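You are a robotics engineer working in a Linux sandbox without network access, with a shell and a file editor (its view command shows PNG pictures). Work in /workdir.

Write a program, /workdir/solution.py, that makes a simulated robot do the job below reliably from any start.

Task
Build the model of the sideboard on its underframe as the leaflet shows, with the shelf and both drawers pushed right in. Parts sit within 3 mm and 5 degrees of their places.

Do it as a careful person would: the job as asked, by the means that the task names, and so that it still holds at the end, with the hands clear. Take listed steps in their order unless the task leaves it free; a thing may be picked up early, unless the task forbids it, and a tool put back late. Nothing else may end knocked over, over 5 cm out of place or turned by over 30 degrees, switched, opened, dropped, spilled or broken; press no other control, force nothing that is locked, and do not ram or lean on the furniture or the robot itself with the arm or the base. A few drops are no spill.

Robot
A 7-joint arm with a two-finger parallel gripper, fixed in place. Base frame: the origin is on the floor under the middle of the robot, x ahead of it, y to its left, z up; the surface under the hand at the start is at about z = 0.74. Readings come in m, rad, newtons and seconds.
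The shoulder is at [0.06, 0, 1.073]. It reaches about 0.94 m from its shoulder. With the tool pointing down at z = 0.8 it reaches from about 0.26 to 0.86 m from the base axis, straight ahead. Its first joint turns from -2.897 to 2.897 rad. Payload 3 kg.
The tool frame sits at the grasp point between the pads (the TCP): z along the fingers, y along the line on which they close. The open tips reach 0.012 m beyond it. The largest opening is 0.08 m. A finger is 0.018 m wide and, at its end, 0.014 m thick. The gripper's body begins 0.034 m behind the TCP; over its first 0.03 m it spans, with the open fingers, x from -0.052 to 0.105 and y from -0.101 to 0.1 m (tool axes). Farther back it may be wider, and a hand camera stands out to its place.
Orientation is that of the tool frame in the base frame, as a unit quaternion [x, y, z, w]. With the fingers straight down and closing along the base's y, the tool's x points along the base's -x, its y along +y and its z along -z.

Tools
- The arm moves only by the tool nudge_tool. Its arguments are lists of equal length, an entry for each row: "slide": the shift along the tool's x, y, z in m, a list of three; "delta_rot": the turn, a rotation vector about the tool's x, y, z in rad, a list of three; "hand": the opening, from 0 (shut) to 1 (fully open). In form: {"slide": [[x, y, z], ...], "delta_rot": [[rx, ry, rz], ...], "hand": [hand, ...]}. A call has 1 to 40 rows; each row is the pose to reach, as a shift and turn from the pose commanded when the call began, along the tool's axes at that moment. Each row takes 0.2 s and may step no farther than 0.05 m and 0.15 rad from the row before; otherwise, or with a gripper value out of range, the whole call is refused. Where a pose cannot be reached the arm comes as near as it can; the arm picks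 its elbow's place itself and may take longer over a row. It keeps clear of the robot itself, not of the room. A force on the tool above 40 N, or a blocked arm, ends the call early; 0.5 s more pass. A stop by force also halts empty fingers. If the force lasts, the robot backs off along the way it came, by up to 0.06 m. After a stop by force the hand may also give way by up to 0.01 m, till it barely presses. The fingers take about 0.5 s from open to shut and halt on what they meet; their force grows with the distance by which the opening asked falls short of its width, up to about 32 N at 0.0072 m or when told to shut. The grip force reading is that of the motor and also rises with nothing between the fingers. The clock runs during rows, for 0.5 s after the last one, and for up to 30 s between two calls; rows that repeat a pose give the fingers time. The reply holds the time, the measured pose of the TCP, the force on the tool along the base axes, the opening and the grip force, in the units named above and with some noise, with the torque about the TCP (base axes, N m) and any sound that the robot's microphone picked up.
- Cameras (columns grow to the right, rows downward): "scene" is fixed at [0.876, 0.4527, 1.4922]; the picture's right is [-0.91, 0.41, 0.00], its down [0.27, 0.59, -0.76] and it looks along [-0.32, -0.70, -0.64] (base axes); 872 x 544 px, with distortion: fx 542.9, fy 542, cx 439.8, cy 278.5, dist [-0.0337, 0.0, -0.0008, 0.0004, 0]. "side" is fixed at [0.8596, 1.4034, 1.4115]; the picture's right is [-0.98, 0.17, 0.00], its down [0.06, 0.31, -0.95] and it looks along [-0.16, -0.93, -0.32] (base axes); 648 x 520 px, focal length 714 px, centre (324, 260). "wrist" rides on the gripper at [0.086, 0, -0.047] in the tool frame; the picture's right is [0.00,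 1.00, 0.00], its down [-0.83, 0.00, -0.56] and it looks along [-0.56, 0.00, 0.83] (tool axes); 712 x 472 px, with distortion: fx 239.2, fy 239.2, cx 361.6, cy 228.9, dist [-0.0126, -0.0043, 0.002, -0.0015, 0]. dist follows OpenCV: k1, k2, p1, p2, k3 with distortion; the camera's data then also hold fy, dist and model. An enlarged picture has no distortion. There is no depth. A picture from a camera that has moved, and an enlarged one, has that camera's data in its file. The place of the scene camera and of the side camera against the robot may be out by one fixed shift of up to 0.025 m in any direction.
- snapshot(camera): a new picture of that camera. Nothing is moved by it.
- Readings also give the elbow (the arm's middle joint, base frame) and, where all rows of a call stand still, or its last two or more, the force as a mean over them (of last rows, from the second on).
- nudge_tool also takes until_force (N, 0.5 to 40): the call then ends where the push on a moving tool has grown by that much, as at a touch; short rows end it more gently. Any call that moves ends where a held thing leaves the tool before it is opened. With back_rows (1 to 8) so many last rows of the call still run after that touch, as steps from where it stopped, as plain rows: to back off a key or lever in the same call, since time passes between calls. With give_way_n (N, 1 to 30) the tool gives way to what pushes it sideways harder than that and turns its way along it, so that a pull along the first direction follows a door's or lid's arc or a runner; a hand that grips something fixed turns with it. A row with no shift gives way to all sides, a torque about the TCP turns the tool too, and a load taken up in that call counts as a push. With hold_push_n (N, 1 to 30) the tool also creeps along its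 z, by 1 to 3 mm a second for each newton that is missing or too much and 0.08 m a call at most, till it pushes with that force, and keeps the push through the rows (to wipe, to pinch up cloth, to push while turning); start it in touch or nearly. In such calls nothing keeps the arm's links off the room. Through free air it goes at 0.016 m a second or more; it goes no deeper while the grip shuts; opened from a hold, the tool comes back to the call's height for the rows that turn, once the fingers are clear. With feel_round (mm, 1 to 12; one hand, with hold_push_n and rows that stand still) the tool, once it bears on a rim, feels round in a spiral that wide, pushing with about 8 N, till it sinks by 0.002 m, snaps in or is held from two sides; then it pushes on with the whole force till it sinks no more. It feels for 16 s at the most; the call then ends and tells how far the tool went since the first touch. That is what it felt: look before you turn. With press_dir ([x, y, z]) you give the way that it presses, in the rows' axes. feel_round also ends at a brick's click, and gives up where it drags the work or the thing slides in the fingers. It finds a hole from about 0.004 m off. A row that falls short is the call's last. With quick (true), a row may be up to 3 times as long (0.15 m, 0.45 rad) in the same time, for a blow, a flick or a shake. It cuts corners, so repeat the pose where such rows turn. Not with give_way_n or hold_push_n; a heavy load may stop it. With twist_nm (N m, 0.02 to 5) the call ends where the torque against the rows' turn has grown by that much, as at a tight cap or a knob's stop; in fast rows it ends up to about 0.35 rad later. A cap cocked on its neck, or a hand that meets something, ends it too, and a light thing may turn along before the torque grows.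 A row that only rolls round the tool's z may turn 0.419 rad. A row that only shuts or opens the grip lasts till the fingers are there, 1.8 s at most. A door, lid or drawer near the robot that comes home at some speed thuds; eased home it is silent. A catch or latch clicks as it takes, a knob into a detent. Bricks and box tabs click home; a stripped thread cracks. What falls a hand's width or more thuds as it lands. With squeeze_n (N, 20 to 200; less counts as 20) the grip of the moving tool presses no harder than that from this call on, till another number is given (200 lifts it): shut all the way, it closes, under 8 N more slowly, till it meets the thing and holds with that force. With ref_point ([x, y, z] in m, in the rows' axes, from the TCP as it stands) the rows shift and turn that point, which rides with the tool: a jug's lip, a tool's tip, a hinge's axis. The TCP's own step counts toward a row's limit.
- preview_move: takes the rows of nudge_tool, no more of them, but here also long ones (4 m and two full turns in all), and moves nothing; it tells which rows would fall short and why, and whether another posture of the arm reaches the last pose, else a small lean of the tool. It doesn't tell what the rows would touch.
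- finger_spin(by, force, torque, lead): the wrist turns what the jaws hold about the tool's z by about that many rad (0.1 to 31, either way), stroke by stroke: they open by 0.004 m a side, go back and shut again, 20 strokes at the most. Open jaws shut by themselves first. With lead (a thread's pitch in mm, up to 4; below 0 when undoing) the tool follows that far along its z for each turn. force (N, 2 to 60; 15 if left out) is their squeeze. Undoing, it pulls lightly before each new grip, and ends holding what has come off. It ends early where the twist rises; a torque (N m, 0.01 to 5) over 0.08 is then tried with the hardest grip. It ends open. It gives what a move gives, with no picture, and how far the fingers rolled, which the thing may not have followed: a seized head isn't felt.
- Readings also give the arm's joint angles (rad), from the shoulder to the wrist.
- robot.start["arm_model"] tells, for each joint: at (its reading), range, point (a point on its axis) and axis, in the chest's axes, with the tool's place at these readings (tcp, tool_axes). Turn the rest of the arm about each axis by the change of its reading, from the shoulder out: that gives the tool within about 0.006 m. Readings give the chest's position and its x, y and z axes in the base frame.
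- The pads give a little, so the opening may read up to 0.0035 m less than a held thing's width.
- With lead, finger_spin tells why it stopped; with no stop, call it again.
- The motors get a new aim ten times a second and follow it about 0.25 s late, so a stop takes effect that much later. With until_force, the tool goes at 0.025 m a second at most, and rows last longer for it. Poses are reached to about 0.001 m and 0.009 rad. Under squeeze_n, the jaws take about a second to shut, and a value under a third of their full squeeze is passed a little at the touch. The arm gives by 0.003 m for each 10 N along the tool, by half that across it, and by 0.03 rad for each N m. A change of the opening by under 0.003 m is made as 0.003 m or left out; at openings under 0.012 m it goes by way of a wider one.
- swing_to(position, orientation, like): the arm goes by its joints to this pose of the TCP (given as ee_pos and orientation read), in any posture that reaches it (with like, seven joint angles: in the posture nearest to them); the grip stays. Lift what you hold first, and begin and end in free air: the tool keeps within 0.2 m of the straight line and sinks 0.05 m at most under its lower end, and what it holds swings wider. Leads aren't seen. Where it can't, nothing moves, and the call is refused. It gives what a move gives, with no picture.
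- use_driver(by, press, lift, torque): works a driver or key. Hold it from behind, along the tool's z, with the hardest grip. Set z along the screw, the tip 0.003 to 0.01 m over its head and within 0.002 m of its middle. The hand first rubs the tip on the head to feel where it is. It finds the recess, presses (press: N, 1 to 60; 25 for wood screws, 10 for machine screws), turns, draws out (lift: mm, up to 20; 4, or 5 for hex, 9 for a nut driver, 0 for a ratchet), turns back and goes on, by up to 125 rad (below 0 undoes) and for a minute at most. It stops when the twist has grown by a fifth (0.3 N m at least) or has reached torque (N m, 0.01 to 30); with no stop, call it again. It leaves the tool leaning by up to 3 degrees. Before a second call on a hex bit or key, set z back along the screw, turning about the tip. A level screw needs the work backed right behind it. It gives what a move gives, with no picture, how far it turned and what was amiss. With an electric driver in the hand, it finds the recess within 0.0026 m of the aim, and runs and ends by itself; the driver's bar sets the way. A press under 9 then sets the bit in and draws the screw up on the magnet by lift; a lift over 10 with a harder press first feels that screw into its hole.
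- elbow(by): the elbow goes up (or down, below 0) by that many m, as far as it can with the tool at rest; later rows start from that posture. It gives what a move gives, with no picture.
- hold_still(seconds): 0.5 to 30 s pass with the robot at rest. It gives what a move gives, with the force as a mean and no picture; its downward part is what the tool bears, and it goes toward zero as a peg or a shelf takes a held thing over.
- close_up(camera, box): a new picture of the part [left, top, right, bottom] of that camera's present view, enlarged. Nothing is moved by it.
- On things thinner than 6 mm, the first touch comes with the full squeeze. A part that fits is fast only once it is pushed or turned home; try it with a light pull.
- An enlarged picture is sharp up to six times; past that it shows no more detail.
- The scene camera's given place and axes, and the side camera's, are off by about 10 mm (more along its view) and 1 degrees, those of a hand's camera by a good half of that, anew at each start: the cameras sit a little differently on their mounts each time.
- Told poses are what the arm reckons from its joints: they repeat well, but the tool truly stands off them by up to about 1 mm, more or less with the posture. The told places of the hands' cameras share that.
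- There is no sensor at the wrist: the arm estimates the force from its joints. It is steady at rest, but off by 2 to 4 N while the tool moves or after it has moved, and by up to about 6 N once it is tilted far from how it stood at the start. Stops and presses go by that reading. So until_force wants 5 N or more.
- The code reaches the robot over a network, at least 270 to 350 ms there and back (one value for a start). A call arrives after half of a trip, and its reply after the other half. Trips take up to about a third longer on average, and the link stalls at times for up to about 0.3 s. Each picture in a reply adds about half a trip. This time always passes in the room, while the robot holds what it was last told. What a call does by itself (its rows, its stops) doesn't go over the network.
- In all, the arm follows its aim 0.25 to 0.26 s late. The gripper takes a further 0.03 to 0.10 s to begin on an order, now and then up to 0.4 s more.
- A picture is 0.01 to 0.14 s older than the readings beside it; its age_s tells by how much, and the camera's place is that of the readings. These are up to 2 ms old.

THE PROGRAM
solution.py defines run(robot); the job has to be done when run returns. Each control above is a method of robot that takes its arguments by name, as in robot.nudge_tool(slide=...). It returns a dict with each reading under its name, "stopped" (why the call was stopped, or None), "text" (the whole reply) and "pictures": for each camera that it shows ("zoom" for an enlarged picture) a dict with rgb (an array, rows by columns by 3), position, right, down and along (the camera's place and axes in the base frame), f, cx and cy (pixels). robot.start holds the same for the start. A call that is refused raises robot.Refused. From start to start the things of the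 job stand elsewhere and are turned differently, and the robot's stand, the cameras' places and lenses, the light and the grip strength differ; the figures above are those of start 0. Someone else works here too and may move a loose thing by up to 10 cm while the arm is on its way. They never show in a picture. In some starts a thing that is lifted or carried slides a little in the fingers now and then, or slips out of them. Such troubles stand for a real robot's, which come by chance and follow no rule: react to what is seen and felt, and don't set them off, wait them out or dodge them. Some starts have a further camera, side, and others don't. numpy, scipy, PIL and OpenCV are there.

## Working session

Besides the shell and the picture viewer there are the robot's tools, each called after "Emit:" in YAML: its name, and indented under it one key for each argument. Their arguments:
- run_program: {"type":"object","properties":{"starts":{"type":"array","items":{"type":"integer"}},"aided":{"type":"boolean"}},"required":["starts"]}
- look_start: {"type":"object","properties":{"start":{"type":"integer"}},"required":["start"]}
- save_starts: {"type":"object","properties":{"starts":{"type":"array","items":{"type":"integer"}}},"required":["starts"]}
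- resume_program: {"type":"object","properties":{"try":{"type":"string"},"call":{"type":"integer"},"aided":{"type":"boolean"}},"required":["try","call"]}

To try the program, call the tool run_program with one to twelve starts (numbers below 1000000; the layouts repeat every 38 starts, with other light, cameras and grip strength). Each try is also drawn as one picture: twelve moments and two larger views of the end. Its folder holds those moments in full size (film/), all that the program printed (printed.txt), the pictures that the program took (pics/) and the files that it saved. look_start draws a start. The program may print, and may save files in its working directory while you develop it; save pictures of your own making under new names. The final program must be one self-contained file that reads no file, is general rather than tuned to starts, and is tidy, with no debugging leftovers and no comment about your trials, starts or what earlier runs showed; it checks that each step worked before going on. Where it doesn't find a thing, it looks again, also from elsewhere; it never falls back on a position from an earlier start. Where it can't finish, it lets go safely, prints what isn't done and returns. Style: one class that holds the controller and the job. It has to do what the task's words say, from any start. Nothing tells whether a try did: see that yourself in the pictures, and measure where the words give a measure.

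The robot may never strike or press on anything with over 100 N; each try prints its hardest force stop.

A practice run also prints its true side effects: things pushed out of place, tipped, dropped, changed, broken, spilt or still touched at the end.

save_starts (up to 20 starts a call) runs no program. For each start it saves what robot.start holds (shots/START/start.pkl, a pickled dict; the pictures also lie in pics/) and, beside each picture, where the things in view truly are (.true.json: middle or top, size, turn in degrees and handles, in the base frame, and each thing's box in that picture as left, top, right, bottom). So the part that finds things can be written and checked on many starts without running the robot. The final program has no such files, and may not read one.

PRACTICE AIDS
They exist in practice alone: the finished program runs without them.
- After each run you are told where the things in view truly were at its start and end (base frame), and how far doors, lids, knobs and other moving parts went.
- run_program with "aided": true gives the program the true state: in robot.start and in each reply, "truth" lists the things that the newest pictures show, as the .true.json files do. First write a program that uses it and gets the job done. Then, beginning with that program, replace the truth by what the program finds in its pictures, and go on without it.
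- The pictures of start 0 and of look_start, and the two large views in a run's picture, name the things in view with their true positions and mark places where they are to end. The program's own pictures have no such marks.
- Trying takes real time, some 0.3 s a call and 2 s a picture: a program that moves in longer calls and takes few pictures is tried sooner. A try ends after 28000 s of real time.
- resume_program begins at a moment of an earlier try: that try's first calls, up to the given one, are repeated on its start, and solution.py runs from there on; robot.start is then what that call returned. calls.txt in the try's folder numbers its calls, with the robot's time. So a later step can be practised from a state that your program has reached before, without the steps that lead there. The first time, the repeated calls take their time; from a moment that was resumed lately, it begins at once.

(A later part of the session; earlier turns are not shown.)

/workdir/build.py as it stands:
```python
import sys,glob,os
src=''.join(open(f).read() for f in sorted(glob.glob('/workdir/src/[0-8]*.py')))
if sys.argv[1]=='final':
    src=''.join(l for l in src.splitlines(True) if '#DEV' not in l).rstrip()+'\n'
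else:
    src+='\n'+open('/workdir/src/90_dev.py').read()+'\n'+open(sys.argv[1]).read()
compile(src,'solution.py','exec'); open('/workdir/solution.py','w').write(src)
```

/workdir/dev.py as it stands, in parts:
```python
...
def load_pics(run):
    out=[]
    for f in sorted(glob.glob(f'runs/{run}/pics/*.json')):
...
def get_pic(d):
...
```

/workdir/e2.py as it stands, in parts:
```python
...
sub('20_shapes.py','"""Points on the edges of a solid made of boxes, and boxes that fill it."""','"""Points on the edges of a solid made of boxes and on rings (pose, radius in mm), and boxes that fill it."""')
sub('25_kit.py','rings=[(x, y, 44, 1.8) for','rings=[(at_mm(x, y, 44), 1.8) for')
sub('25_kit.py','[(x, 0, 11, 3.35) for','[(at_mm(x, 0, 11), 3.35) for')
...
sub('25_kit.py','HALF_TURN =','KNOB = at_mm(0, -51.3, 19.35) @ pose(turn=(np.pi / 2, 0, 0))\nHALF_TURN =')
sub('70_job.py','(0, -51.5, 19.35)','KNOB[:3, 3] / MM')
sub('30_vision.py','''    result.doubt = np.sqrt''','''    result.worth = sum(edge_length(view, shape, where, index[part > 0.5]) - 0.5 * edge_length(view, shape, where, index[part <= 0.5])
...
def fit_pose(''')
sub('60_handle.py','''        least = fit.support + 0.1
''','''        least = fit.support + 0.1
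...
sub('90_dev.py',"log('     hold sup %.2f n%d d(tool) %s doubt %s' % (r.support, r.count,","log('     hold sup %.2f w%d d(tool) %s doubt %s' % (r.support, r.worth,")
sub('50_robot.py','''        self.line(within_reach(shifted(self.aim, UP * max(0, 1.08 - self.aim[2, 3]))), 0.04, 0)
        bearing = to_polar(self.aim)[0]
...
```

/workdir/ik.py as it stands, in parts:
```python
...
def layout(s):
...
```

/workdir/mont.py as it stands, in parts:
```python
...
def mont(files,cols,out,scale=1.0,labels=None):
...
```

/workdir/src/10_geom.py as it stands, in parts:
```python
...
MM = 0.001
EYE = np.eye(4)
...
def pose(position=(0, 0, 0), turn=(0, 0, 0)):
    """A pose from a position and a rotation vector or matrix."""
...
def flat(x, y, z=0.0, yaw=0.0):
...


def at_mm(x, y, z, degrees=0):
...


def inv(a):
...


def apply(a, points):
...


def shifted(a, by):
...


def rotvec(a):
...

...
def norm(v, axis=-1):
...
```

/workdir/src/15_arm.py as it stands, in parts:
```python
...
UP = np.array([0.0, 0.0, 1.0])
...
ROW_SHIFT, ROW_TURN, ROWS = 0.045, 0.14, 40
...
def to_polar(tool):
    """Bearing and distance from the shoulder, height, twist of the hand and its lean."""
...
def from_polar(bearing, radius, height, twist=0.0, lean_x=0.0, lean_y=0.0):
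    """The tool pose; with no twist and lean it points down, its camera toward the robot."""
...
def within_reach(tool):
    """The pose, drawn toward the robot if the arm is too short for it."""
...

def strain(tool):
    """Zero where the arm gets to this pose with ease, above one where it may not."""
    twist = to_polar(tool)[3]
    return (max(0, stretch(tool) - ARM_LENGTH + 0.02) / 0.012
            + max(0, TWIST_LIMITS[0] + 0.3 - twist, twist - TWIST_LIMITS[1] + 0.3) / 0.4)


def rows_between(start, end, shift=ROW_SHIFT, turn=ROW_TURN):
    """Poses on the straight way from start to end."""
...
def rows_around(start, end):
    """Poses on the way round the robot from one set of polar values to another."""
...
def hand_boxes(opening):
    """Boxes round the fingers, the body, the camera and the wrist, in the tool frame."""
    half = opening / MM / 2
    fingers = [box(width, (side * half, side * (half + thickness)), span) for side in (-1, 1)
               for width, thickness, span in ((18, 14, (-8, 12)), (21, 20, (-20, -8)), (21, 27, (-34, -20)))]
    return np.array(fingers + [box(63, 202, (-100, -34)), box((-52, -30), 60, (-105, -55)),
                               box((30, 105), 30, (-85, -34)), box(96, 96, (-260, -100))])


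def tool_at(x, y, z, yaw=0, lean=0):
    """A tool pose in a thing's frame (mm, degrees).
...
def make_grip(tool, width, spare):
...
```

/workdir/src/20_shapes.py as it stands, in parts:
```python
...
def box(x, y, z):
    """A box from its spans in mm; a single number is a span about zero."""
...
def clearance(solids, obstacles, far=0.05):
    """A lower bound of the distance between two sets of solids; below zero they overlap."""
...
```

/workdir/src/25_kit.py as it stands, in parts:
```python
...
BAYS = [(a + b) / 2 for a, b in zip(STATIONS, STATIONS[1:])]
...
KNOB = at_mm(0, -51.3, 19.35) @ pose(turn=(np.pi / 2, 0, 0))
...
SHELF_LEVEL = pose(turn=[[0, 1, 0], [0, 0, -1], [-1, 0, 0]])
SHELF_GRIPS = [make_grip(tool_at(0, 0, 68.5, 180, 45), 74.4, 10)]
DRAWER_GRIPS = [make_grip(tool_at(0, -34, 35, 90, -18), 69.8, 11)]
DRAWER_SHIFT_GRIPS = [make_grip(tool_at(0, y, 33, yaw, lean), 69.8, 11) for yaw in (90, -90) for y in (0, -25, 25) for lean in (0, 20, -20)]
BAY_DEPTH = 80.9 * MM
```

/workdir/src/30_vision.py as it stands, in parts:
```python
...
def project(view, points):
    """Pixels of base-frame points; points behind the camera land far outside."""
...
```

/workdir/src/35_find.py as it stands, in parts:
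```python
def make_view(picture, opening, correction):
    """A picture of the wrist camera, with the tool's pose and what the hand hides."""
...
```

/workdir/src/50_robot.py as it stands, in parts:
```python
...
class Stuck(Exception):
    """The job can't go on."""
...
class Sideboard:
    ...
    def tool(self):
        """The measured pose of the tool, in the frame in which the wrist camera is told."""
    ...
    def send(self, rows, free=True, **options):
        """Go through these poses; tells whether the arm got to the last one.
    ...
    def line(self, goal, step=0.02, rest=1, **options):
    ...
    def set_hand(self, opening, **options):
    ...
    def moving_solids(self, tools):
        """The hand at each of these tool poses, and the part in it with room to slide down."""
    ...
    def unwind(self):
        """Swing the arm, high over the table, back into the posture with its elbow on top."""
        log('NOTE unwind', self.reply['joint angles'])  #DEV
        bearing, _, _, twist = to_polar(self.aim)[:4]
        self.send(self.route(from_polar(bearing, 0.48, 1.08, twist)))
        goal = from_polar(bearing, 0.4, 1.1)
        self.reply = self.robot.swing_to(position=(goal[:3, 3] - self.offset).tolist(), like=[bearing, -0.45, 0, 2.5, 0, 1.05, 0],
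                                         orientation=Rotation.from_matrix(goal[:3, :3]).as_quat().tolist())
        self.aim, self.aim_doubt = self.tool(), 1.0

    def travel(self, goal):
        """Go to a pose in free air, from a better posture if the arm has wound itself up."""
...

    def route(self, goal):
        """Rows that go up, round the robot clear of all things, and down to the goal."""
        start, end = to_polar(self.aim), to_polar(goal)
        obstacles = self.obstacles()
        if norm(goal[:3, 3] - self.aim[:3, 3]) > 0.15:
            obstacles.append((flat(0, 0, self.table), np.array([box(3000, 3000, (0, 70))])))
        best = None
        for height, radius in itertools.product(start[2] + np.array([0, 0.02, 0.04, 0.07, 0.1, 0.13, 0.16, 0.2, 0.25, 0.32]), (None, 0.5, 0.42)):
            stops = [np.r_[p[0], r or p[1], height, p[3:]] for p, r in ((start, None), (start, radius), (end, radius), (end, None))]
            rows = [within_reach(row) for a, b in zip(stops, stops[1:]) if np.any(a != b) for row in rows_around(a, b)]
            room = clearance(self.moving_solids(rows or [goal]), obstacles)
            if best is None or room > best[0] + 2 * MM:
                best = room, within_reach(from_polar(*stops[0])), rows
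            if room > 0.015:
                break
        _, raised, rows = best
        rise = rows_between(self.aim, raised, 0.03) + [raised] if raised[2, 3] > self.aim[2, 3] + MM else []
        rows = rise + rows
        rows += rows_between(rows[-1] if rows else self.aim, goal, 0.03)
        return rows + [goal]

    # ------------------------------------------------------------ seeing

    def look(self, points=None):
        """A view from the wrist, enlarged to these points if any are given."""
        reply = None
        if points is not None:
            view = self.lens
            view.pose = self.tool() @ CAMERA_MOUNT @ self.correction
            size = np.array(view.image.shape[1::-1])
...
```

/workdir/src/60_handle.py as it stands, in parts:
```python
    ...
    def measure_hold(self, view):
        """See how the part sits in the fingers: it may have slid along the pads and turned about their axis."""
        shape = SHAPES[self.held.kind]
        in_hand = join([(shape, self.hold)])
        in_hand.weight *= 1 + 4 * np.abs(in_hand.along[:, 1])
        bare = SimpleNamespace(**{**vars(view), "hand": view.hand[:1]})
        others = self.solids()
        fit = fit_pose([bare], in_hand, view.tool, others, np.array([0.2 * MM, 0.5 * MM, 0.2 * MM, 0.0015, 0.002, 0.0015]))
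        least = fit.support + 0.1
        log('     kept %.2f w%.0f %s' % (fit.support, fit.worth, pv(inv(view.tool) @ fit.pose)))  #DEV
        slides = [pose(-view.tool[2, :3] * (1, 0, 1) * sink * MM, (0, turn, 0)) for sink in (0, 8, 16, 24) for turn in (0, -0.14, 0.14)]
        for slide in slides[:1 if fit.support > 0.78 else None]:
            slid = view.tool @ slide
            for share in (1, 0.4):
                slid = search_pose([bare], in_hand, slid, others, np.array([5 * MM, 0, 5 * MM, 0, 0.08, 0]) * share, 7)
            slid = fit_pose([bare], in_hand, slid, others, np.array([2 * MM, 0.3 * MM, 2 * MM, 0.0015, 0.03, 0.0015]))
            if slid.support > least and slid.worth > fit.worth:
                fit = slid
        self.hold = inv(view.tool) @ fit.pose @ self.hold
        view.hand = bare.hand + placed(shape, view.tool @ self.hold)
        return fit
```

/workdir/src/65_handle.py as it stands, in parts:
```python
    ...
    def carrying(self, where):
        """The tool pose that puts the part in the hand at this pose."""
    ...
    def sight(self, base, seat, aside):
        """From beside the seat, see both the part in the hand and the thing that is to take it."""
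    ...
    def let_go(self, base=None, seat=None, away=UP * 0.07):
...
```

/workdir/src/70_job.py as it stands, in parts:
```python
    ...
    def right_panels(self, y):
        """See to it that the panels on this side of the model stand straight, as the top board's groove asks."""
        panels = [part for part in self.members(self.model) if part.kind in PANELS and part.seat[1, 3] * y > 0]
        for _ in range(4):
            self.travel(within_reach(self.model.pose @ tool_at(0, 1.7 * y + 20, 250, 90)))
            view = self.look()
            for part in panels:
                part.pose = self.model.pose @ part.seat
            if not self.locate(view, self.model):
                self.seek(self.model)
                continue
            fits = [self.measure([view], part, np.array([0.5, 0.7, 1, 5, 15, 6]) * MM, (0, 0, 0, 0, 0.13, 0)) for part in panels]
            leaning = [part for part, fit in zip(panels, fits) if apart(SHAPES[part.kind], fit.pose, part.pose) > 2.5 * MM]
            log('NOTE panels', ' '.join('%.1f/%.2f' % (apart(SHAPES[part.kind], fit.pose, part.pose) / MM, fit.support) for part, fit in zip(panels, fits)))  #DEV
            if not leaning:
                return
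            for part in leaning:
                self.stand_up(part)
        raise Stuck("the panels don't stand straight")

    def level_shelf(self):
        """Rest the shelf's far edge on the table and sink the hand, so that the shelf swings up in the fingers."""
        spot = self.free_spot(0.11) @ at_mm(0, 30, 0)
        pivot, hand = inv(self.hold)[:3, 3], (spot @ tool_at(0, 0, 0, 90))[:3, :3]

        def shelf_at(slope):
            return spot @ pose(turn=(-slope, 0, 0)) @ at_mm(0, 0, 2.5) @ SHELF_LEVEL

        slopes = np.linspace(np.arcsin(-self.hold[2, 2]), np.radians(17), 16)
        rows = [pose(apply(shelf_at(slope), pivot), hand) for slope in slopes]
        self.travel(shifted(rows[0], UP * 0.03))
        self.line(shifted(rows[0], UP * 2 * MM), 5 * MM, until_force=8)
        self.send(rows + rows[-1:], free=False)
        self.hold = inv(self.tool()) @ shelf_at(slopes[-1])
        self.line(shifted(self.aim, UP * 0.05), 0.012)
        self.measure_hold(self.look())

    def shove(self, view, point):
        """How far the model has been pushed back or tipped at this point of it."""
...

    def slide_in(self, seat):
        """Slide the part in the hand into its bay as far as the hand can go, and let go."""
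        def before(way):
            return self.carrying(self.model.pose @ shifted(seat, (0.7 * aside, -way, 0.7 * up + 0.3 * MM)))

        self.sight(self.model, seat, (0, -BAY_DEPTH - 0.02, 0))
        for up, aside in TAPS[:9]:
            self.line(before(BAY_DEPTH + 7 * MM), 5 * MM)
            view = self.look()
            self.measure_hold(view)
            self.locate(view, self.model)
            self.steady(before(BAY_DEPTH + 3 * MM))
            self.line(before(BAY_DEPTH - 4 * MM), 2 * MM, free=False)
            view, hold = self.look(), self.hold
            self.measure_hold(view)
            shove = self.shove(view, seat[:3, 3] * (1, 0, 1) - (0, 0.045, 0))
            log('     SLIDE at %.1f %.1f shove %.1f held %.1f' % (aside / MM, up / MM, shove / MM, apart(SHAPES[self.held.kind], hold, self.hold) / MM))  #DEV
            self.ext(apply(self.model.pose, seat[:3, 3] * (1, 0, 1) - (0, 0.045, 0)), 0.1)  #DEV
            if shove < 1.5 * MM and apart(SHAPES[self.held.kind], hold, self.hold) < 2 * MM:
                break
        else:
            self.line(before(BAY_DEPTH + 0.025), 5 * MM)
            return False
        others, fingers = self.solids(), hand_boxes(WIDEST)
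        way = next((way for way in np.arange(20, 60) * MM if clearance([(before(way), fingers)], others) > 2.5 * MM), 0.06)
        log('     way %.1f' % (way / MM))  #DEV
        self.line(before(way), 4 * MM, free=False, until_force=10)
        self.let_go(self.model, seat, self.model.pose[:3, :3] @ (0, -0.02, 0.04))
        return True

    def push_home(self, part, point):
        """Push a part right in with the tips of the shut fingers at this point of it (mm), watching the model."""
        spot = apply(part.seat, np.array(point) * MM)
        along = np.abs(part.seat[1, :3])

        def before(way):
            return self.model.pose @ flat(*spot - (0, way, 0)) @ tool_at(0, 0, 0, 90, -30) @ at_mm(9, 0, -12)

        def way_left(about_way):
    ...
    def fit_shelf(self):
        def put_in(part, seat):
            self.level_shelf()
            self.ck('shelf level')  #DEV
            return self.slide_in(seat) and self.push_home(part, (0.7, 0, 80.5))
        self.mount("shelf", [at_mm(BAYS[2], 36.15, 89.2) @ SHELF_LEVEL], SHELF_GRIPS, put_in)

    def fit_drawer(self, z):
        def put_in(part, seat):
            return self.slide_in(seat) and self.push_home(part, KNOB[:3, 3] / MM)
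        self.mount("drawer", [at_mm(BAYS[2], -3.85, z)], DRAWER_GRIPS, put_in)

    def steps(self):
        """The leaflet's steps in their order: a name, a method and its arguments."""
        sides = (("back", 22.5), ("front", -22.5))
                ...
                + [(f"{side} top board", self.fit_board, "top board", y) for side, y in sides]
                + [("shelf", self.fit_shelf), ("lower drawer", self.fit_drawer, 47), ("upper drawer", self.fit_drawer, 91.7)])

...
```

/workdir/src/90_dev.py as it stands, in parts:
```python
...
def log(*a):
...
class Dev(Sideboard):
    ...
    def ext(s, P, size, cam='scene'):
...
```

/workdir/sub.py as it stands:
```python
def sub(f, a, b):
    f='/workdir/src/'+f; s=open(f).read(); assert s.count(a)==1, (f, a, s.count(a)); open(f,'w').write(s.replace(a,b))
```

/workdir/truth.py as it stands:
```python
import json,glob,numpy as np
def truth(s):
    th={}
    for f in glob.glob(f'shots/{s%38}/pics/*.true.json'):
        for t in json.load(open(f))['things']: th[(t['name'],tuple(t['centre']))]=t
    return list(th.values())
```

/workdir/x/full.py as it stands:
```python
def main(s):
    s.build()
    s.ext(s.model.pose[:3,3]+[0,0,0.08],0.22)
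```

View /workdir/v/a.png

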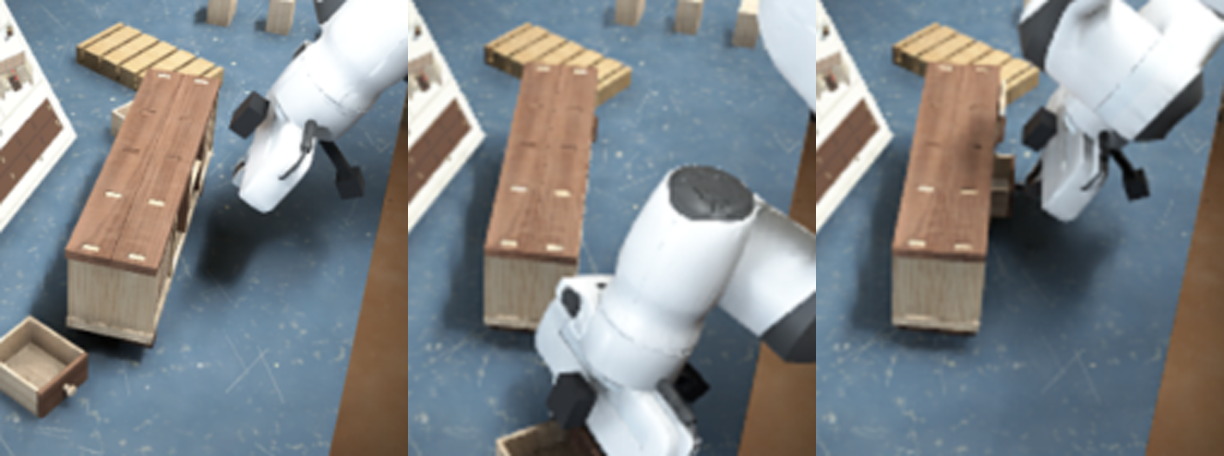

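View /workdir/v/b.png

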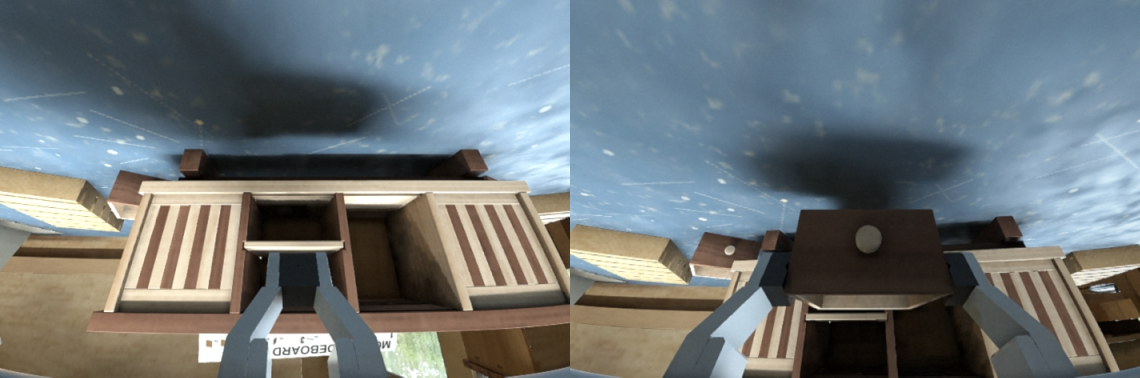

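```bash
cd /workdir && python3 - <<'E'
from ik import *
pickle.dump({s:layout(s)[0] for s in range(38)},open('models.pkl','wb'))
E
cat > x/p3.py <<'E'
def main(s):
    s.look()
    M=pickle.load(open('/workdir/models.pkl','rb'))
    cam=s.fixed['scene']['position']
    P=np.array([0.52,0.05,1.08]); d=cam-(P+[0,0,0.05]); d/=norm(d)
    z=-UP-(-UP@d)*d; z/=norm(z)
    for y in (d,-d):
        G=pose(P,np.stack([np.cross(y,z),y,z],1))
        if abs(to_polar(G)[3]-0.8)<2: break
    s.line(shifted(s.aim,UP*0.06)); s.travel(G); s.set_hand(0.03)
    s.ext(apply(G,(0,0,-0.05)),0.16); pickle.dump(s.tool(),open('tool.pkl','wb'))
    def preview(rows):
        steps=[inv(s.aim)@r for r in rows]
        return s.robot.preview_move(slide=[t[:3,3].tolist() for t in steps],delta_rot=[rotvec(t).tolist() for t in steps],hand=[0.5]*len(steps))
    for k in sorted(M,key=lambda k:to_polar(M[k])[0]):
        m=M[k]
        if to_polar(m)[1]>0.56: continue
        G=from_polar(to_polar(m)[0],0.4,1.15)
        s.reply=s.robot.swing_to(position=(G[:3,3]-s.offset).tolist(),orientation=Rotation.from_matrix(G[:3,:3]).as_quat().tolist(),like=[to_polar(m)[0],-0.45,0,2.5,0,1.05,0]); s.aim=s.tool()
        T=lambda y,z,l: m@tool_at(39,y,z,90,l)
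        push=lambda y,z,l=-30: T(y,z,l)@at_mm(9,0,-12)
        for name,rows in (('shelf',[T(-150,200,0),T(-135,89,-17),T(-66,89,-17),T(-86,129,-17),push(-95,124),push(-90,89),push(-44,89),push(-60,124),T(-120,140,0),T(-120,300,0)]),
                          ('lower',[T(-150,200,0),T(-139,82,-18),T(-70,82,-18),T(-90,122,-18),push(-100,101),push(-95,66),push(-55,66),push(-70,101),T(-120,140,0),T(-120,300,0)]),
                          ('upper',[T(-150,200,0),T(-139,127,-18),T(-60,127,-18),T(-80,167,-18),push(-90,146,-10),push(-90,111,-10),push(-55,111,-10),T(-120,140,0),T(-120,300,0)])):
            r=preview(rows); log(k,'r%.2f'%to_polar(m)[1],name,r['text'][:330].replace('\n',' / '))
    log({a:b for a,b in r.items()})
E
python3 build.py x/p3.py
```

```text
(no output)
```

Emit:
run_program:
  starts: [0]

```text
start 0: the program ran to its end; ended at 60 s after 89 calls; force stops 0; side effects: none; picture: runs/023_start0/film.png
truly, at the start (base frame, m): model underframe middle [0.464, -0.271, 0.762], turned 49.0 degrees; bottom board middle [0.548, -0.023, 0.746], turned -136.0 degrees; top board middle [0.483, 0.018, 0.746], turned -137.0 degrees; bottom board middle [0.23, -0.359, 0.746], turned 48.0 degrees; top board middle [0.189, -0.275, 0.746], turned -132.0 degrees; upright middle [0.835, -0.076, 0.801], turned 156.0 degrees; upright middle [0.867, -0.09, 0.801], turned 156.0 degrees; grooved upright middle [0.771, -0.048, 0.801], turned 156.0 degrees; grooved upright middle [0.803, -0.062, 0.801], turned 156.0 degrees; upright middle [0.899, -0.105, 0.801], turned 156.0 degrees; wide back panel middle [0.269, -0.612, 0.795], turned -157.0 degrees; narrow back panel middle [0.282, -0.644, 0.795], turned -157.0 degrees; narrow back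 panel middle [0.296, -0.676, 0.795], turned -157.0 degrees; wide back panel middle [0.31, -0.708, 0.795], turned -157.0 degrees; striped model door middle [0.241, -0.547, 0.795], turned -157.0 degrees; striped model door middle [0.255, -0.58, 0.795], turned -157.0 degrees
truly, at the end (base frame, m): model underframe middle [0.464, -0.271, 0.762], turned 49.0 degrees; bottom board middle [0.548, -0.023, 0.746], turned -136.0 degrees; top board middle [0.483, 0.018, 0.746], turned -137.0 degrees; bottom board middle [0.23, -0.359, 0.746], turned 48.0 degrees; top board middle [0.189, -0.275, 0.746], turned -132.0 degrees; upright middle [0.835, -0.076, 0.801], turned 156.0 degrees; upright middle [0.867, -0.09, 0.801], turned 156.0 degrees; grooved upright middle [0.771, -0.048, 0.801], turned 156.0 degrees; grooved upright middle [0.803, -0.062, 0.801], turned 156.0 degrees; upright middle [0.899, -0.105, 0.801], turned 156.0 degrees; wide back panel middle [0.269, -0.612, 0.795], turned -157.0 degrees; narrow back panel middle [0.282, -0.644, 0.795], turned -157.0 degrees; narrow back panel middle [0.296, -0.676, 0.795], turned -157.0 degrees; wide back panel middle [0.31, -0.708, 0.795], turned -157.0 degrees; striped model door middle [0.241, -0.547, 0.795], turned -157.0 degrees; striped model door middle [0.255, -0.58, 0.795], turned -157.0 degrees
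```

```bash
cd /workdir && grep -E "^[0-9]+ r0" runs/023_start0/log.txt | head -3 | cut -c1-400; tail -2 runs/023_start0/log.txt | cut -c1-600; cat > q4.py <<'E'
from dev import *
d=[p for p in load_pics('023_start0') if 'zoom' in p['file']][0]; p=get_pic(d); T=pickle.load(open('runs/023_start0/tool.pkl','rb'))
v=make_view(p,0.03,EYE); im=cv2.resize(p['rgb'][...,::-1].copy(),None,fx=1.3,fy=1.3)
for x in range(-80,121,10):
    for z in range(-160,21,10):
        u=(project(v,apply(T,np.array([[x,0,z]])*MM))[0]+.5)*1.3; cv2.circle(im,tuple(u.astype(int)),2 if x%50==0 and z%50==0 else 1,(0,0,255),-1)
for lo,hi in hand_boxes(0.03)[3:]:
    y=np.clip(0,lo[1],hi[1]); q=np.array([[lo[0],y,lo[2]],[hi[0],y,lo[2]],[hi[0],y,hi[2]],[lo[0],y,hi[2]]]); cv2.polylines(im,[((project(v,apply(T,q))+.5)*1.3).astype(np.int32)],True,(0,255,0),1)
cv2.imwrite('v/a.png',im)
E
python3 q4.py
```

```text
16 r0.55 shelf every row is in reach
16 r0.55 lower every row is in reach
16 r0.55 upper every row is in reach
{'stopped': None, 'text': 'every row is in reach', 'every row is in reach': '', 'pictures': {}}
END real 90
```

View /workdir/v/a.png

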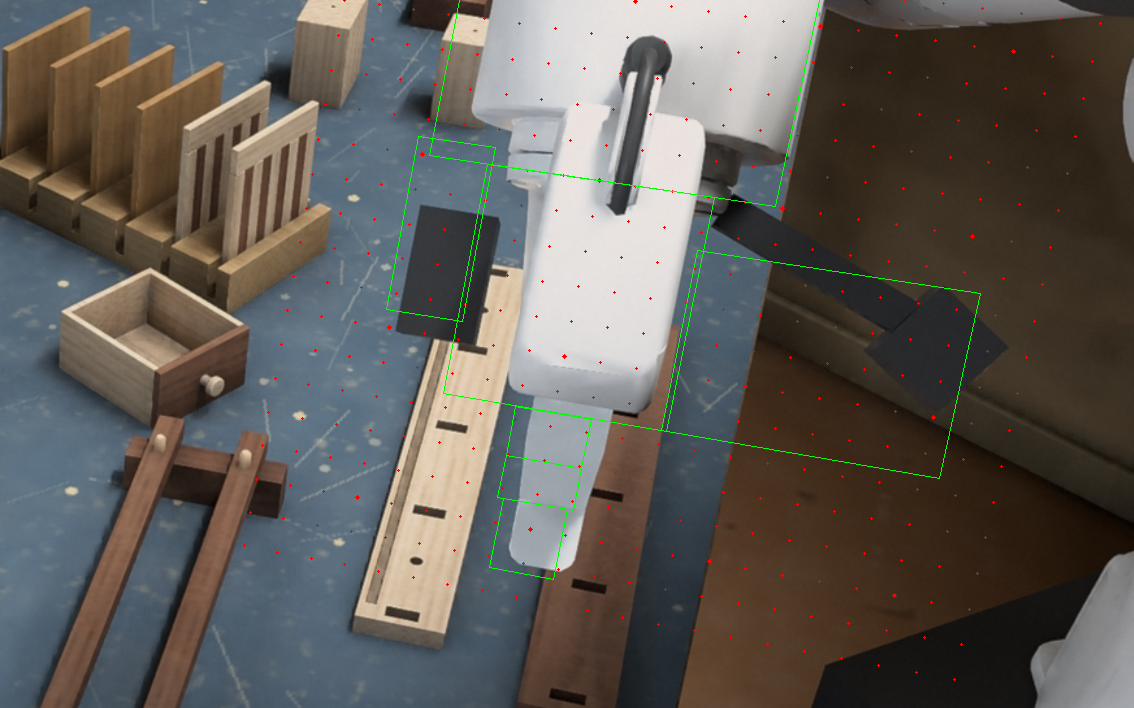

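```bash
cd /workdir && grep -E "^[0-9]+ r0" runs/023_start0/log.txt | grep -v "every row" | cut -c1-330; grep -cE "^[0-9]+ r0" runs/023_start0/log.txt
```

```text
63
```

```bash
cd /workdir && cat > e3.py <<'E'
from sub import sub
sub('15_arm.py','''[box(63, 202, (-100, -34)), box((-52, -30), 60, (-105, -55)),
                               box((30, 105), 30, (-85, -34)), box(96, 96, (-260, -100))])''','''[box(46, 202, (-55, -34)), box(63, 202, (-100, -55)), box((-52, -28), 60, (-85, -45)),
                               box((30, 107), 30, (-100, -44)), box(96, 96, (-260, -100))])''')
sub('25_kit.py','tool_at(0, -34, 35, 90, -18)','tool_at(0, -37, 36, 90, -28)')
sub('50_robot.py','''        self.send(self.route(from_polar(bearing, 0.48, 1.08, twist)))
''','''        self.send(self.route(from_polar(bearing, 0.48, 1.08, twist)))
        if self.aim[2, 3] < 1.0:
            self.reply = self.robot.elbow(by=0.3)
            self.send(self.route(from_polar(bearing, 0.55, 1.08)))
        if self.aim[2, 3] < 1.0:
            raise Stuck("the arm can't rise")
''')
sub('70_job.py','np.radians(17), 16)','np.radians(22), 14)')
sub('70_job.py','''    def slide_in(self, seat):
        """Slide the part in the hand into its bay as far as the hand can go, and let go."""
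        def before(way):
            return self.carrying(self.model.pose @ shifted(seat, (0.7 * aside, -way, 0.7 * up + 0.3 * MM)))

        self.sight(self.model, seat, (0, -BAY_DEPTH - 0.02, 0))
''','''    def porch(self):
        """The upright tool pose by which the hand comes to the bay and leaves it; leaning, the arm can't rise there."""
        return self.model.pose @ tool_at(BAYS[2], -140, 165, 90)

    def slide_in(self, seat, slack):
        """Slide the part in the hand into its bay, slack mm over its seat, as far as the hand can go, and let go."""
        def before(way):
            return self.carrying(self.model.pose @ shifted(seat, (0.7 * aside, -way, 0.7 * up + slack * MM)))

        up = aside = 0
        self.travel(self.porch())
        self.line(before(BAY_DEPTH + 0.02))
        self.sight(self.model, seat, (0, -BAY_DEPTH - 0.02, 0))
''')
sub('70_job.py','''            self.line(before(BAY_DEPTH + 0.025), 5 * MM)
            return False''','''            self.line(before(BAY_DEPTH + 0.025), 5 * MM)
            self.line(self.porch())
            return False''')
sub('70_job.py','def push_home(self, part, point):','def push_home(self, part, point, lean):')
sub('70_job.py','tool_at(0, 0, 0, 90, -30) @ at_mm(9, 0, -12)','tool_at(0, 0, 0, 90, -lean) @ at_mm(9, 0, -12)')
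sub('70_job.py','''                part.pose = self.model.pose @ part.seat
                return True
        raise Stuck(f"the {part.kind} doesn't go right in")''','''                part.pose = self.model.pose @ part.seat
                self.line(self.porch())
                return True
        raise Stuck(f"the {part.kind} doesn't go right in")''')
sub('70_job.py','self.slide_in(seat) and self.push_home(part, (0.7, 0, 80.5))','self.slide_in(seat, 0.3) and self.push_home(part, (0.7, 0, 80.5), 22)')
sub('70_job.py','def fit_drawer(self, z):','def fit_drawer(self, z, lean):')
sub('70_job.py','self.slide_in(seat) and self.push_home(part, KNOB[:3, 3] / MM)','self.slide_in(seat, 0.7) and self.push_home(part, KNOB[:3, 3] / MM, lean)')
sub('70_job.py','self.fit_drawer, 47), ("upper drawer", self.fit_drawer, 91.7)','self.fit_drawer, 47, 33), ("upper drawer", self.fit_drawer, 91.9, 22)')
sub('70_job.py',"""        self.let_go(self.model, seat, self.model.pose[:3, :3] @ (0, -0.02, 0.04))""","""        self.shove(self.look(), seat[:3, 3]); self.ext(apply(self.model.pose, seat[:3, 3] * (1, 0, 1) - (0, 0.045, 0)), 0.12)  #DEV
        self.let_go(self.model, seat, self.model.pose[:3, :3] @ (0, -0.025, 0.025))""")
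E
python3 e3.py && python3 build.py x/full.py && cat > bl.sh <<'E'
#!/bin/bash
# bl.sh RUN from to : compact log lines
sed -n "$2,$3p" runs/$1/log.txt | grep -v "kept\|look f" | sed -E 's/doubt.*//; s/ +/ /g; s/\{.until_force.: ([0-9]+)\}/uf\1/; s/ send / /; s/measure //; s/underframe/uf/' | cut -c1-${4:-170}
E
chmod +x bl.sh
```

```text
(no output)
```

Emit:
resume_program:
  try: "019_start0"
  call: 374

```text
start 0: the program ran to its end; ended at 772 s after 21 calls; force stops 0; side effects: model shelf is still touched; picture: runs/024_start0/film.png
truly, at the start (base frame, m): model underframe middle [0.464, -0.271, 0.762], turned 49.0 degrees; bottom board middle [0.548, -0.023, 0.746], turned -136.0 degrees; top board middle [0.483, 0.018, 0.746], turned -137.0 degrees; bottom board middle [0.23, -0.359, 0.746], turned 48.0 degrees; top board middle [0.189, -0.275, 0.746], turned -132.0 degrees; upright middle [0.835, -0.076, 0.801], turned 156.0 degrees; upright middle [0.867, -0.09, 0.801], turned 156.0 degrees; grooved upright middle [0.771, -0.048, 0.801], turned 156.0 degrees; grooved upright middle [0.803, -0.062, 0.801], turned 156.0 degrees; upright middle [0.899, -0.105, 0.801], turned 156.0 degrees; wide back panel middle [0.269, -0.612, 0.795], turned -157.0 degrees; narrow back panel middle [0.282, -0.644, 0.795], turned -157.0 degrees; narrow back panel middle [0.296, -0.676, 0.795], turned -157.0 degrees; wide back panel middle [0.31, -0.708, 0.795], turned -157.0 degrees; striped model door middle [0.241, -0.547, 0.795], turned -157.0 degrees; striped model door middle [0.255, -0.58, 0.795], turned -157.0 degrees
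truly, at the end (base frame, m): model underframe middle [0.464, -0.273, 0.762], turned 49.0 degrees; bottom board middle [0.447, -0.259, 0.781], turned -131.0 degrees; top board middle [0.447, -0.259, 0.878], turned -131.0 degrees; bottom board middle [0.481, -0.288, 0.781], turned 49.0 degrees; top board middle [0.48, -0.288, 0.878], turned 49.0 degrees; upright middle [0.514, -0.215, 0.83], turned 49.0 degrees; upright middle [0.57, -0.15, 0.83], turned -131.0 degrees; grooved upright middle [0.464, -0.273, 0.83], turned -131.0 degrees; grooved upright middle [0.413, -0.333, 0.83], turned 49.0 degrees; upright middle [0.357, -0.397, 0.83], turned 49.0 degrees; wide back panel middle [0.571, -0.208, 0.828], turned 49.0 degrees; narrow back panel middle [0.518, -0.269, 0.828], turned 49.0 degrees; narrow back panel middle [0.467, -0.328, 0.828], turned 49.0 degrees; wide back panel middle [0.414, -0.39, 0.828], turned -131.0 degrees; striped model door middle [0.513, -0.157, 0.828], turned -131.0 degrees; striped model door middle [0.356, -0.339, 0.828], turned -131.0 degrees
Stopped: the arm can't rise. Not done: shelf, lower drawer, upper drawer.
```

```bash
cd /workdir && ./bl.sh 024_start0 14 50 230
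```

```text
 hold sup 0.73 w541 d(tool) [-0.03 0.35 -0.16 | -0.8 -2.8 0.3] 
 382 t748 n30 err [-0.03 -0.34 -0.04 | 2.0 0.0 0.5] F[1.9, -0.4, 0.1] q0.3,0.4,-0.3,2.3,0.2,0.5,-0.2 w74.6 
 383 t750 n7 uf8 err [0.17 0.26 0.16 | 2.0 0.0 0.5] F[3.8, 0.4, 2.9] q0.3,0.5,-0.2,2.3,0.3,0.4,-0.2 w74.6 
 384 t754 n15 err [0.50 -0.22 1.62 | 6.0 -6.0 4.5] F[1.2, -0.8, 4.9] q0.3,0.5,-0.2,2.3,0.3,0.4,-0.2 w74.5 
 385 t756 n6 err [0.00 -0.22 0.72 | 2.0 0.0 2.5] F[2.1, 0.5, 1.7] q0.3,0.4,-0.3,2.3,0.2,0.5,-0.2 w74.5 
 hold sup 0.70 w455 d(tool) [-0.18 -0.16 -5.34 | 7.9 -212.7 -5.6] 
CK 386 shelf level real 1090
 387 t761 n18 err [0.02 -0.32 0.59 | -2.8 2.7 0.0] F[0.6, -0.1, 2.4] q-0.1,-0.3,-0.6,2.9,-0.4,0.6,0.3 w74.5 [39.10 -72.30 156.93 | 1087.4 1064.2 -1277.3] 
 388 t764 n5 err [0.61 -0.91 0.17 | 3.4 -1.1 3.6] F[1.9, -1.2, 2.8] q0.7,-0.7,-1.8,2.8,-1.6,0.6,1.1 w74.5 [39.06 -63.69 89.58 | 1204.0 1212.3 -1209.6] 
 389 t766 n3 err [0.71 -0.80 0.57 | 3.4 -1.1 3.6] F[2.0, -1.2, 2.7] q0.7,-0.7,-1.8,2.8,-1.6,0.6,1.1 w74.5 [38.92 -63.68 89.68 | 1204.0 1212.3 -1209.6] 
 hold sup 0.74 w421 d(tool) [7.40 -0.12 17.82 | 0.7 212.1 -0.7] 
 uf+ sup 0.51 n748 d [1.15 3.00 0.87 | 1.4 -5.2 -11.9] 
 391 t768 n14 err [4.01 111.70 -193.04 | -75.3 -159.9 -333.0] F[3.1, 0.6, 1.4] q0.7,-0.7,-1.7,2.8,-1.5,0.6,1.1 w74.5 [38.65 -68.96 68.45 | 1042.3 1054.0 -1300.0] MISS
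 {'out of reach, approached as far as the arm can': "row 1 (row 1: the arm would meet the robot's body; short by 0.014 m and 0.0 rad)"}
NOTE unwind [0.684, -0.702, -1.703, 2.819, -1.548, 0.607, 1.07]
 392 t769 n14 err [-101.51 78.80 -243.04 | -102.9 -145.6 -0.0] F[3.0, 0.9, 1.7] q0.7,-0.7,-1.7,2.8,-1.5,0.6,1.1 w74.5 [38.62 -68.95 68.61 | 1044.9 1055.0 -1298.3] MISS
 {'out of reach, approached as far as the arm can': "row 1 (row 1: the arm would meet the robot's body; short by 0.026 m and 0.0 rad)"}
 394 t772 n16 err [-156.83 121.79 -243.14 | -96.9 -146.9 -48.0] F[3.1, 0.2, 1.2] q0.7,-0.5,-1.7,2.8,-1.5,0.4,1.1 w74.5 [38.50 -69.09 68.35 | 1042.3 1054.0 -1300.0] MISS
 {'out of reach, approached as far as the arm can': "row 1 (row 1: the arm would meet the robot's body; short by 0.026 m and 0.0 rad)"}
END real 1124
```

```bash
cd /workdir && ls runs/024_start0/pics | grep png | tail -4 | paste -sd' '; python3 -c "
import cv2,glob
from mont import mont
fs=sorted(glob.glob('runs/024_start0/pics/*_wrist.png'))[-3:]
fs+=['runs/019_start0/pics/%s'%f for f in sorted(__import__('os').listdir('runs/019_start0/pics')) if f.endswith('wrist.png') and 425<int(f[:3])<442][:3]; print(fs)
mont([cv2.resize(cv2.imread(f)[200:472,190:530],None,fx=1.4,fy=1.4,interpolation=cv2.INTER_CUBIC) for f in fs],3,'v/a.png')"; grep -A22 "STEP 15" runs/019_start0/log.txt | tail -9 | cut -c1-170
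```

```text
427_wrist.png 433_wrist.png 437_wrist.png 442_zoom.png
['runs/024_start0/pics/427_wrist.png', 'runs/024_start0/pics/433_wrist.png', 'runs/024_start0/pics/437_wrist.png', 'runs/019_start0/pics/426_wrist.png', 'runs/019_start0/pics/432_wrist.png', 'runs/019_start0/pics/434_wrist.png']
 383 t750 send n7 {'until_force': 8} err [0.10 -0.21 0.79 | 2.0 0.0 0.5] F[4.4, 0.4, 2.5] T[-0.09, 0.37, -0.05] w74.6  
 384 t754 send n17  err [-0.05 -0.37 1.41 | 6.0 -6.0 0.5] F[0.8, -1.0, 3.9] T[0.06, -0.17, 0.11] w74.5  
 385 t756 send n6  err [0.15 -0.37 -0.09 | 2.0 0.0 0.5] F[1.2, -0.6, 2.3] T[-0.03, -0.01, -0.22] w74.5  
 386 look f239 off [-0.20 0.22 0.17 | 2.2 -0.6 -2.0]
     kept 0.86 [-0.89 1.09 -0.77 | 4.3 34.5 -2.1]
     hold sup 0.86 n100 d(tool) [-0.89 1.09 -0.77 | 4.3 34.5 -2.1] doubt [0.17 0.2  0.09 0.99 0.8  1.38]
CK 386 shelf level real 1347
 387 t763 send n21  err [0.26 -0.47 0.42 | -1.4 2.5 0.0] F[1.9, -0.7, 1.8] T[0.05, 0.03, -0.07] w74.5 [39.19 -64.25 89.54 | 1209.7 1206.5 -1207.7] 
 388 look f239 off [0.25 0.17 0.08 | 0.3 -2.2 -0.8]
```

View /workdir/v/a.png

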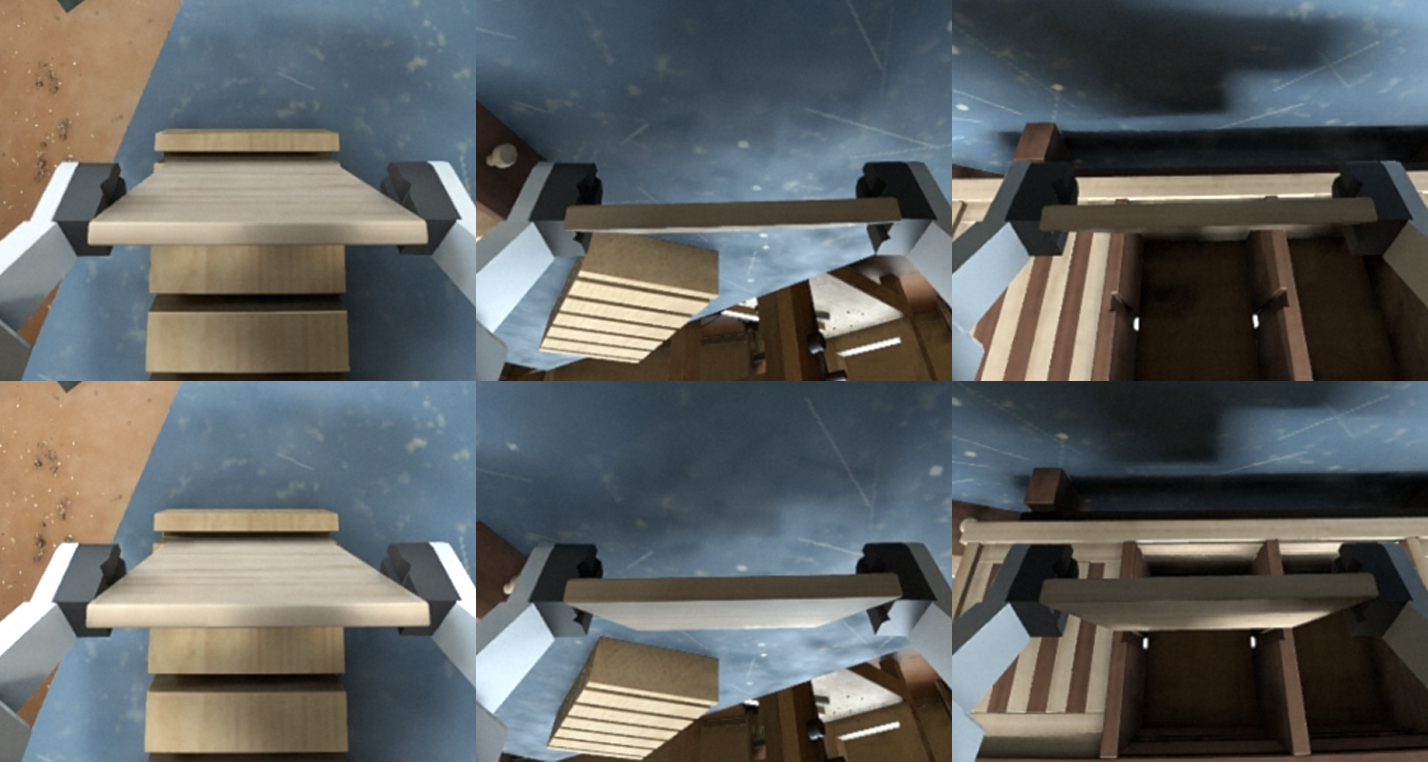

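```bash
cd /workdir && cat > e4.py <<'E'
from sub import sub
sub('70_job.py','np.radians(22), 14)','np.radians(17), 16)')
sub('25_kit.py','SHELF_GRIPS = [make_grip(tool_at(0, 0, 68.5, 180, 45), 74.4, 10)]','SHELF_PIVOT = at_mm(0, 0, 4)\nSHELF_GRIPS = [make_grip(tool_at(0, 0, 69.5, 180, 45) @ inv(SHELF_PIVOT), 74.4, 10)]')
sub('70_job.py','pivot, hand = inv(self.hold)[:3, 3],','pivot, hand = (inv(self.hold) @ SHELF_PIVOT)[:3, 3],')
sub('70_job.py','rows = [pose(apply(shelf_at(slope), pivot), hand) for slope in slopes]','rows = [pose(apply(shelf_at(slope), pivot), hand) @ inv(SHELF_PIVOT) for slope in slopes]')
sub('60_handle.py','slid.worth > fit.worth:','slid.worth > 1.1 * fit.worth:')
sub('70_job.py','''    def porch(self):
        """The upright tool pose by which the hand comes to the bay and leaves it; leaning, the arm can't rise there."""
        return self.model.pose @ tool_at(BAYS[2], -140, 165, 90)

''','')
sub('70_job.py','''        up = aside = 0
        self.travel(self.porch())
        self.line(before(BAY_DEPTH + 0.02))
''','')
sub('70_job.py','''            self.line(self.porch())
            return False''','''            return False''')
sub('70_job.py','''                self.line(self.porch())
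''','')
sub('70_job.py','> 2.5 * MM), 0.06)','> 2 * MM), 0.06)')
s=open('src/50_robot.py').read(); a=s.index('    def route('); b=s.index('    # ------------------------------------------------------------ seeing')
s=s[:a]+'''    def route(self, goal):
        """Rows that go up, round the robot clear of all things, and down to the goal."""
        way = norm(goal[:3, 3] - self.aim[:3, 3])
        if way < 0.03 and norm(rotvec(inv(goal) @ self.aim)) < 0.3:
            return rows_between(self.aim, goal) + [goal]
        first, last = uncramped(self.aim), uncramped(goal)
        start, end = to_polar(first), to_polar(last)
        obstacles = self.obstacles()
        if way > 0.15:
            obstacles.append((flat(0, 0, self.table), np.array([box(3000, 3000, (0, 70))])))
        best = None
        for height, radius in itertools.product(start[2] + np.array([0, 0.02, 0.04, 0.07, 0.1, 0.13, 0.16, 0.2, 0.25, 0.32]), (None, 0.5, 0.42)):
            stops = [np.r_[p[0], r or p[1], height, p[3:]] for p, r in ((start, None), (start, radius), (end, radius), (end, None))]
            across = [within_reach(row) for a, b in zip(stops, stops[1:]) if np.any(a != b) for row in rows_around(a, b)]
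            room = clearance(self.moving_solids(across or [goal]), obstacles)
            if best is None or room > best[0] + 2 * MM:
                best = room, within_reach(from_polar(*stops[0])), across
            if room > 0.015:
                break
        _, raised, across = best
        rows = [self.aim]
        for stop in (first, raised, *across, last, goal):
            if norm((stop - rows[-1]).ravel()) > 1e-4:
                rows += rows_between(rows[-1], stop, ROW_SHIFT + MM, ROW_TURN + 0.005) + [stop] * (stop is raised)
        return rows[1:] + [goal]

'''+s[b:]
open('src/50_robot.py','w').write(s)
sub('15_arm.py','def strain(tool):','''def uncramped(tool):
    """Near the robot a leaning tool can't rise: gives the upright pose over it, or else the pose itself."""
    bearing, radius, height, twist, *lean = to_polar(tool)
    return from_polar(bearing, radius, height + 0.07, twist) if radius < 0.5 and norm(lean) > 0.2 else tool


def strain(tool):''')
E
python3 e4.py && python3 build.py x/full.py
```

```text
(no output)
```

Emit:
resume_program:
  try: "019_start0"
  call: 374

```text
start 0: the program ran to its end; ended at 989 s after 158 calls; force stops 0; side effects: none; picture: runs/025_start0/film.png
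truly, at the start (base frame, m): model underframe middle [0.464, -0.271, 0.762], turned 49.0 degrees; bottom board middle [0.548, -0.023, 0.746], turned -136.0 degrees; top board middle [0.483, 0.018, 0.746], turned -137.0 degrees; bottom board middle [0.23, -0.359, 0.746], turned 48.0 degrees; top board middle [0.189, -0.275, 0.746], turned -132.0 degrees; upright middle [0.835, -0.076, 0.801], turned 156.0 degrees; upright middle [0.867, -0.09, 0.801], turned 156.0 degrees; grooved upright middle [0.771, -0.048, 0.801], turned 156.0 degrees; grooved upright middle [0.803, -0.062, 0.801], turned 156.0 degrees; upright middle [0.899, -0.105, 0.801], turned 156.0 degrees; wide back panel middle [0.269, -0.612, 0.795], turned -157.0 degrees; narrow back panel middle [0.282, -0.644, 0.795], turned -157.0 degrees; narrow back panel middle [0.296, -0.676, 0.795], turned -157.0 degrees; wide back panel middle [0.31, -0.708, 0.795], turned -157.0 degrees; striped model door middle [0.241, -0.547, 0.795], turned -157.0 degrees; striped model door middle [0.255, -0.58, 0.795], turned -157.0 degrees
truly, at the end (base frame, m): model underframe middle [0.464, -0.273, 0.762], turned 49.0 degrees; bottom board middle [0.447, -0.258, 0.781], turned -131.0 degrees; top board middle [0.447, -0.258, 0.878], turned -130.0 degrees; bottom board middle [0.481, -0.288, 0.781], turned 49.0 degrees; top board middle [0.481, -0.288, 0.878], turned 50.0 degrees; upright middle [0.515, -0.214, 0.83], turned 49.0 degrees; upright middle [0.57, -0.149, 0.83], turned -131.0 degrees; grooved upright middle [0.464, -0.273, 0.83], turned -131.0 degrees; grooved upright middle [0.414, -0.333, 0.83], turned 49.0 degrees; upright middle [0.358, -0.397, 0.83], turned 49.0 degrees; striped model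 door middle [0.513, -0.156, 0.828], turned -131.0 degrees; striped model door middle [0.357, -0.339, 0.828], turned -131.0 degrees; model shelf middle [0.436, -0.3, 0.829], turned 49.0 degrees; model drawer middle [0.432, -0.297, 0.806], turned -131.0 degrees; model drawer middle [0.184, -0.407, 0.759], turned -163.0 degrees; panel holder middle [0.275, -0.628, 0.755], turned -157.0 degrees
Stopped: a drawer could not be put in. Not done: upper drawer.
```

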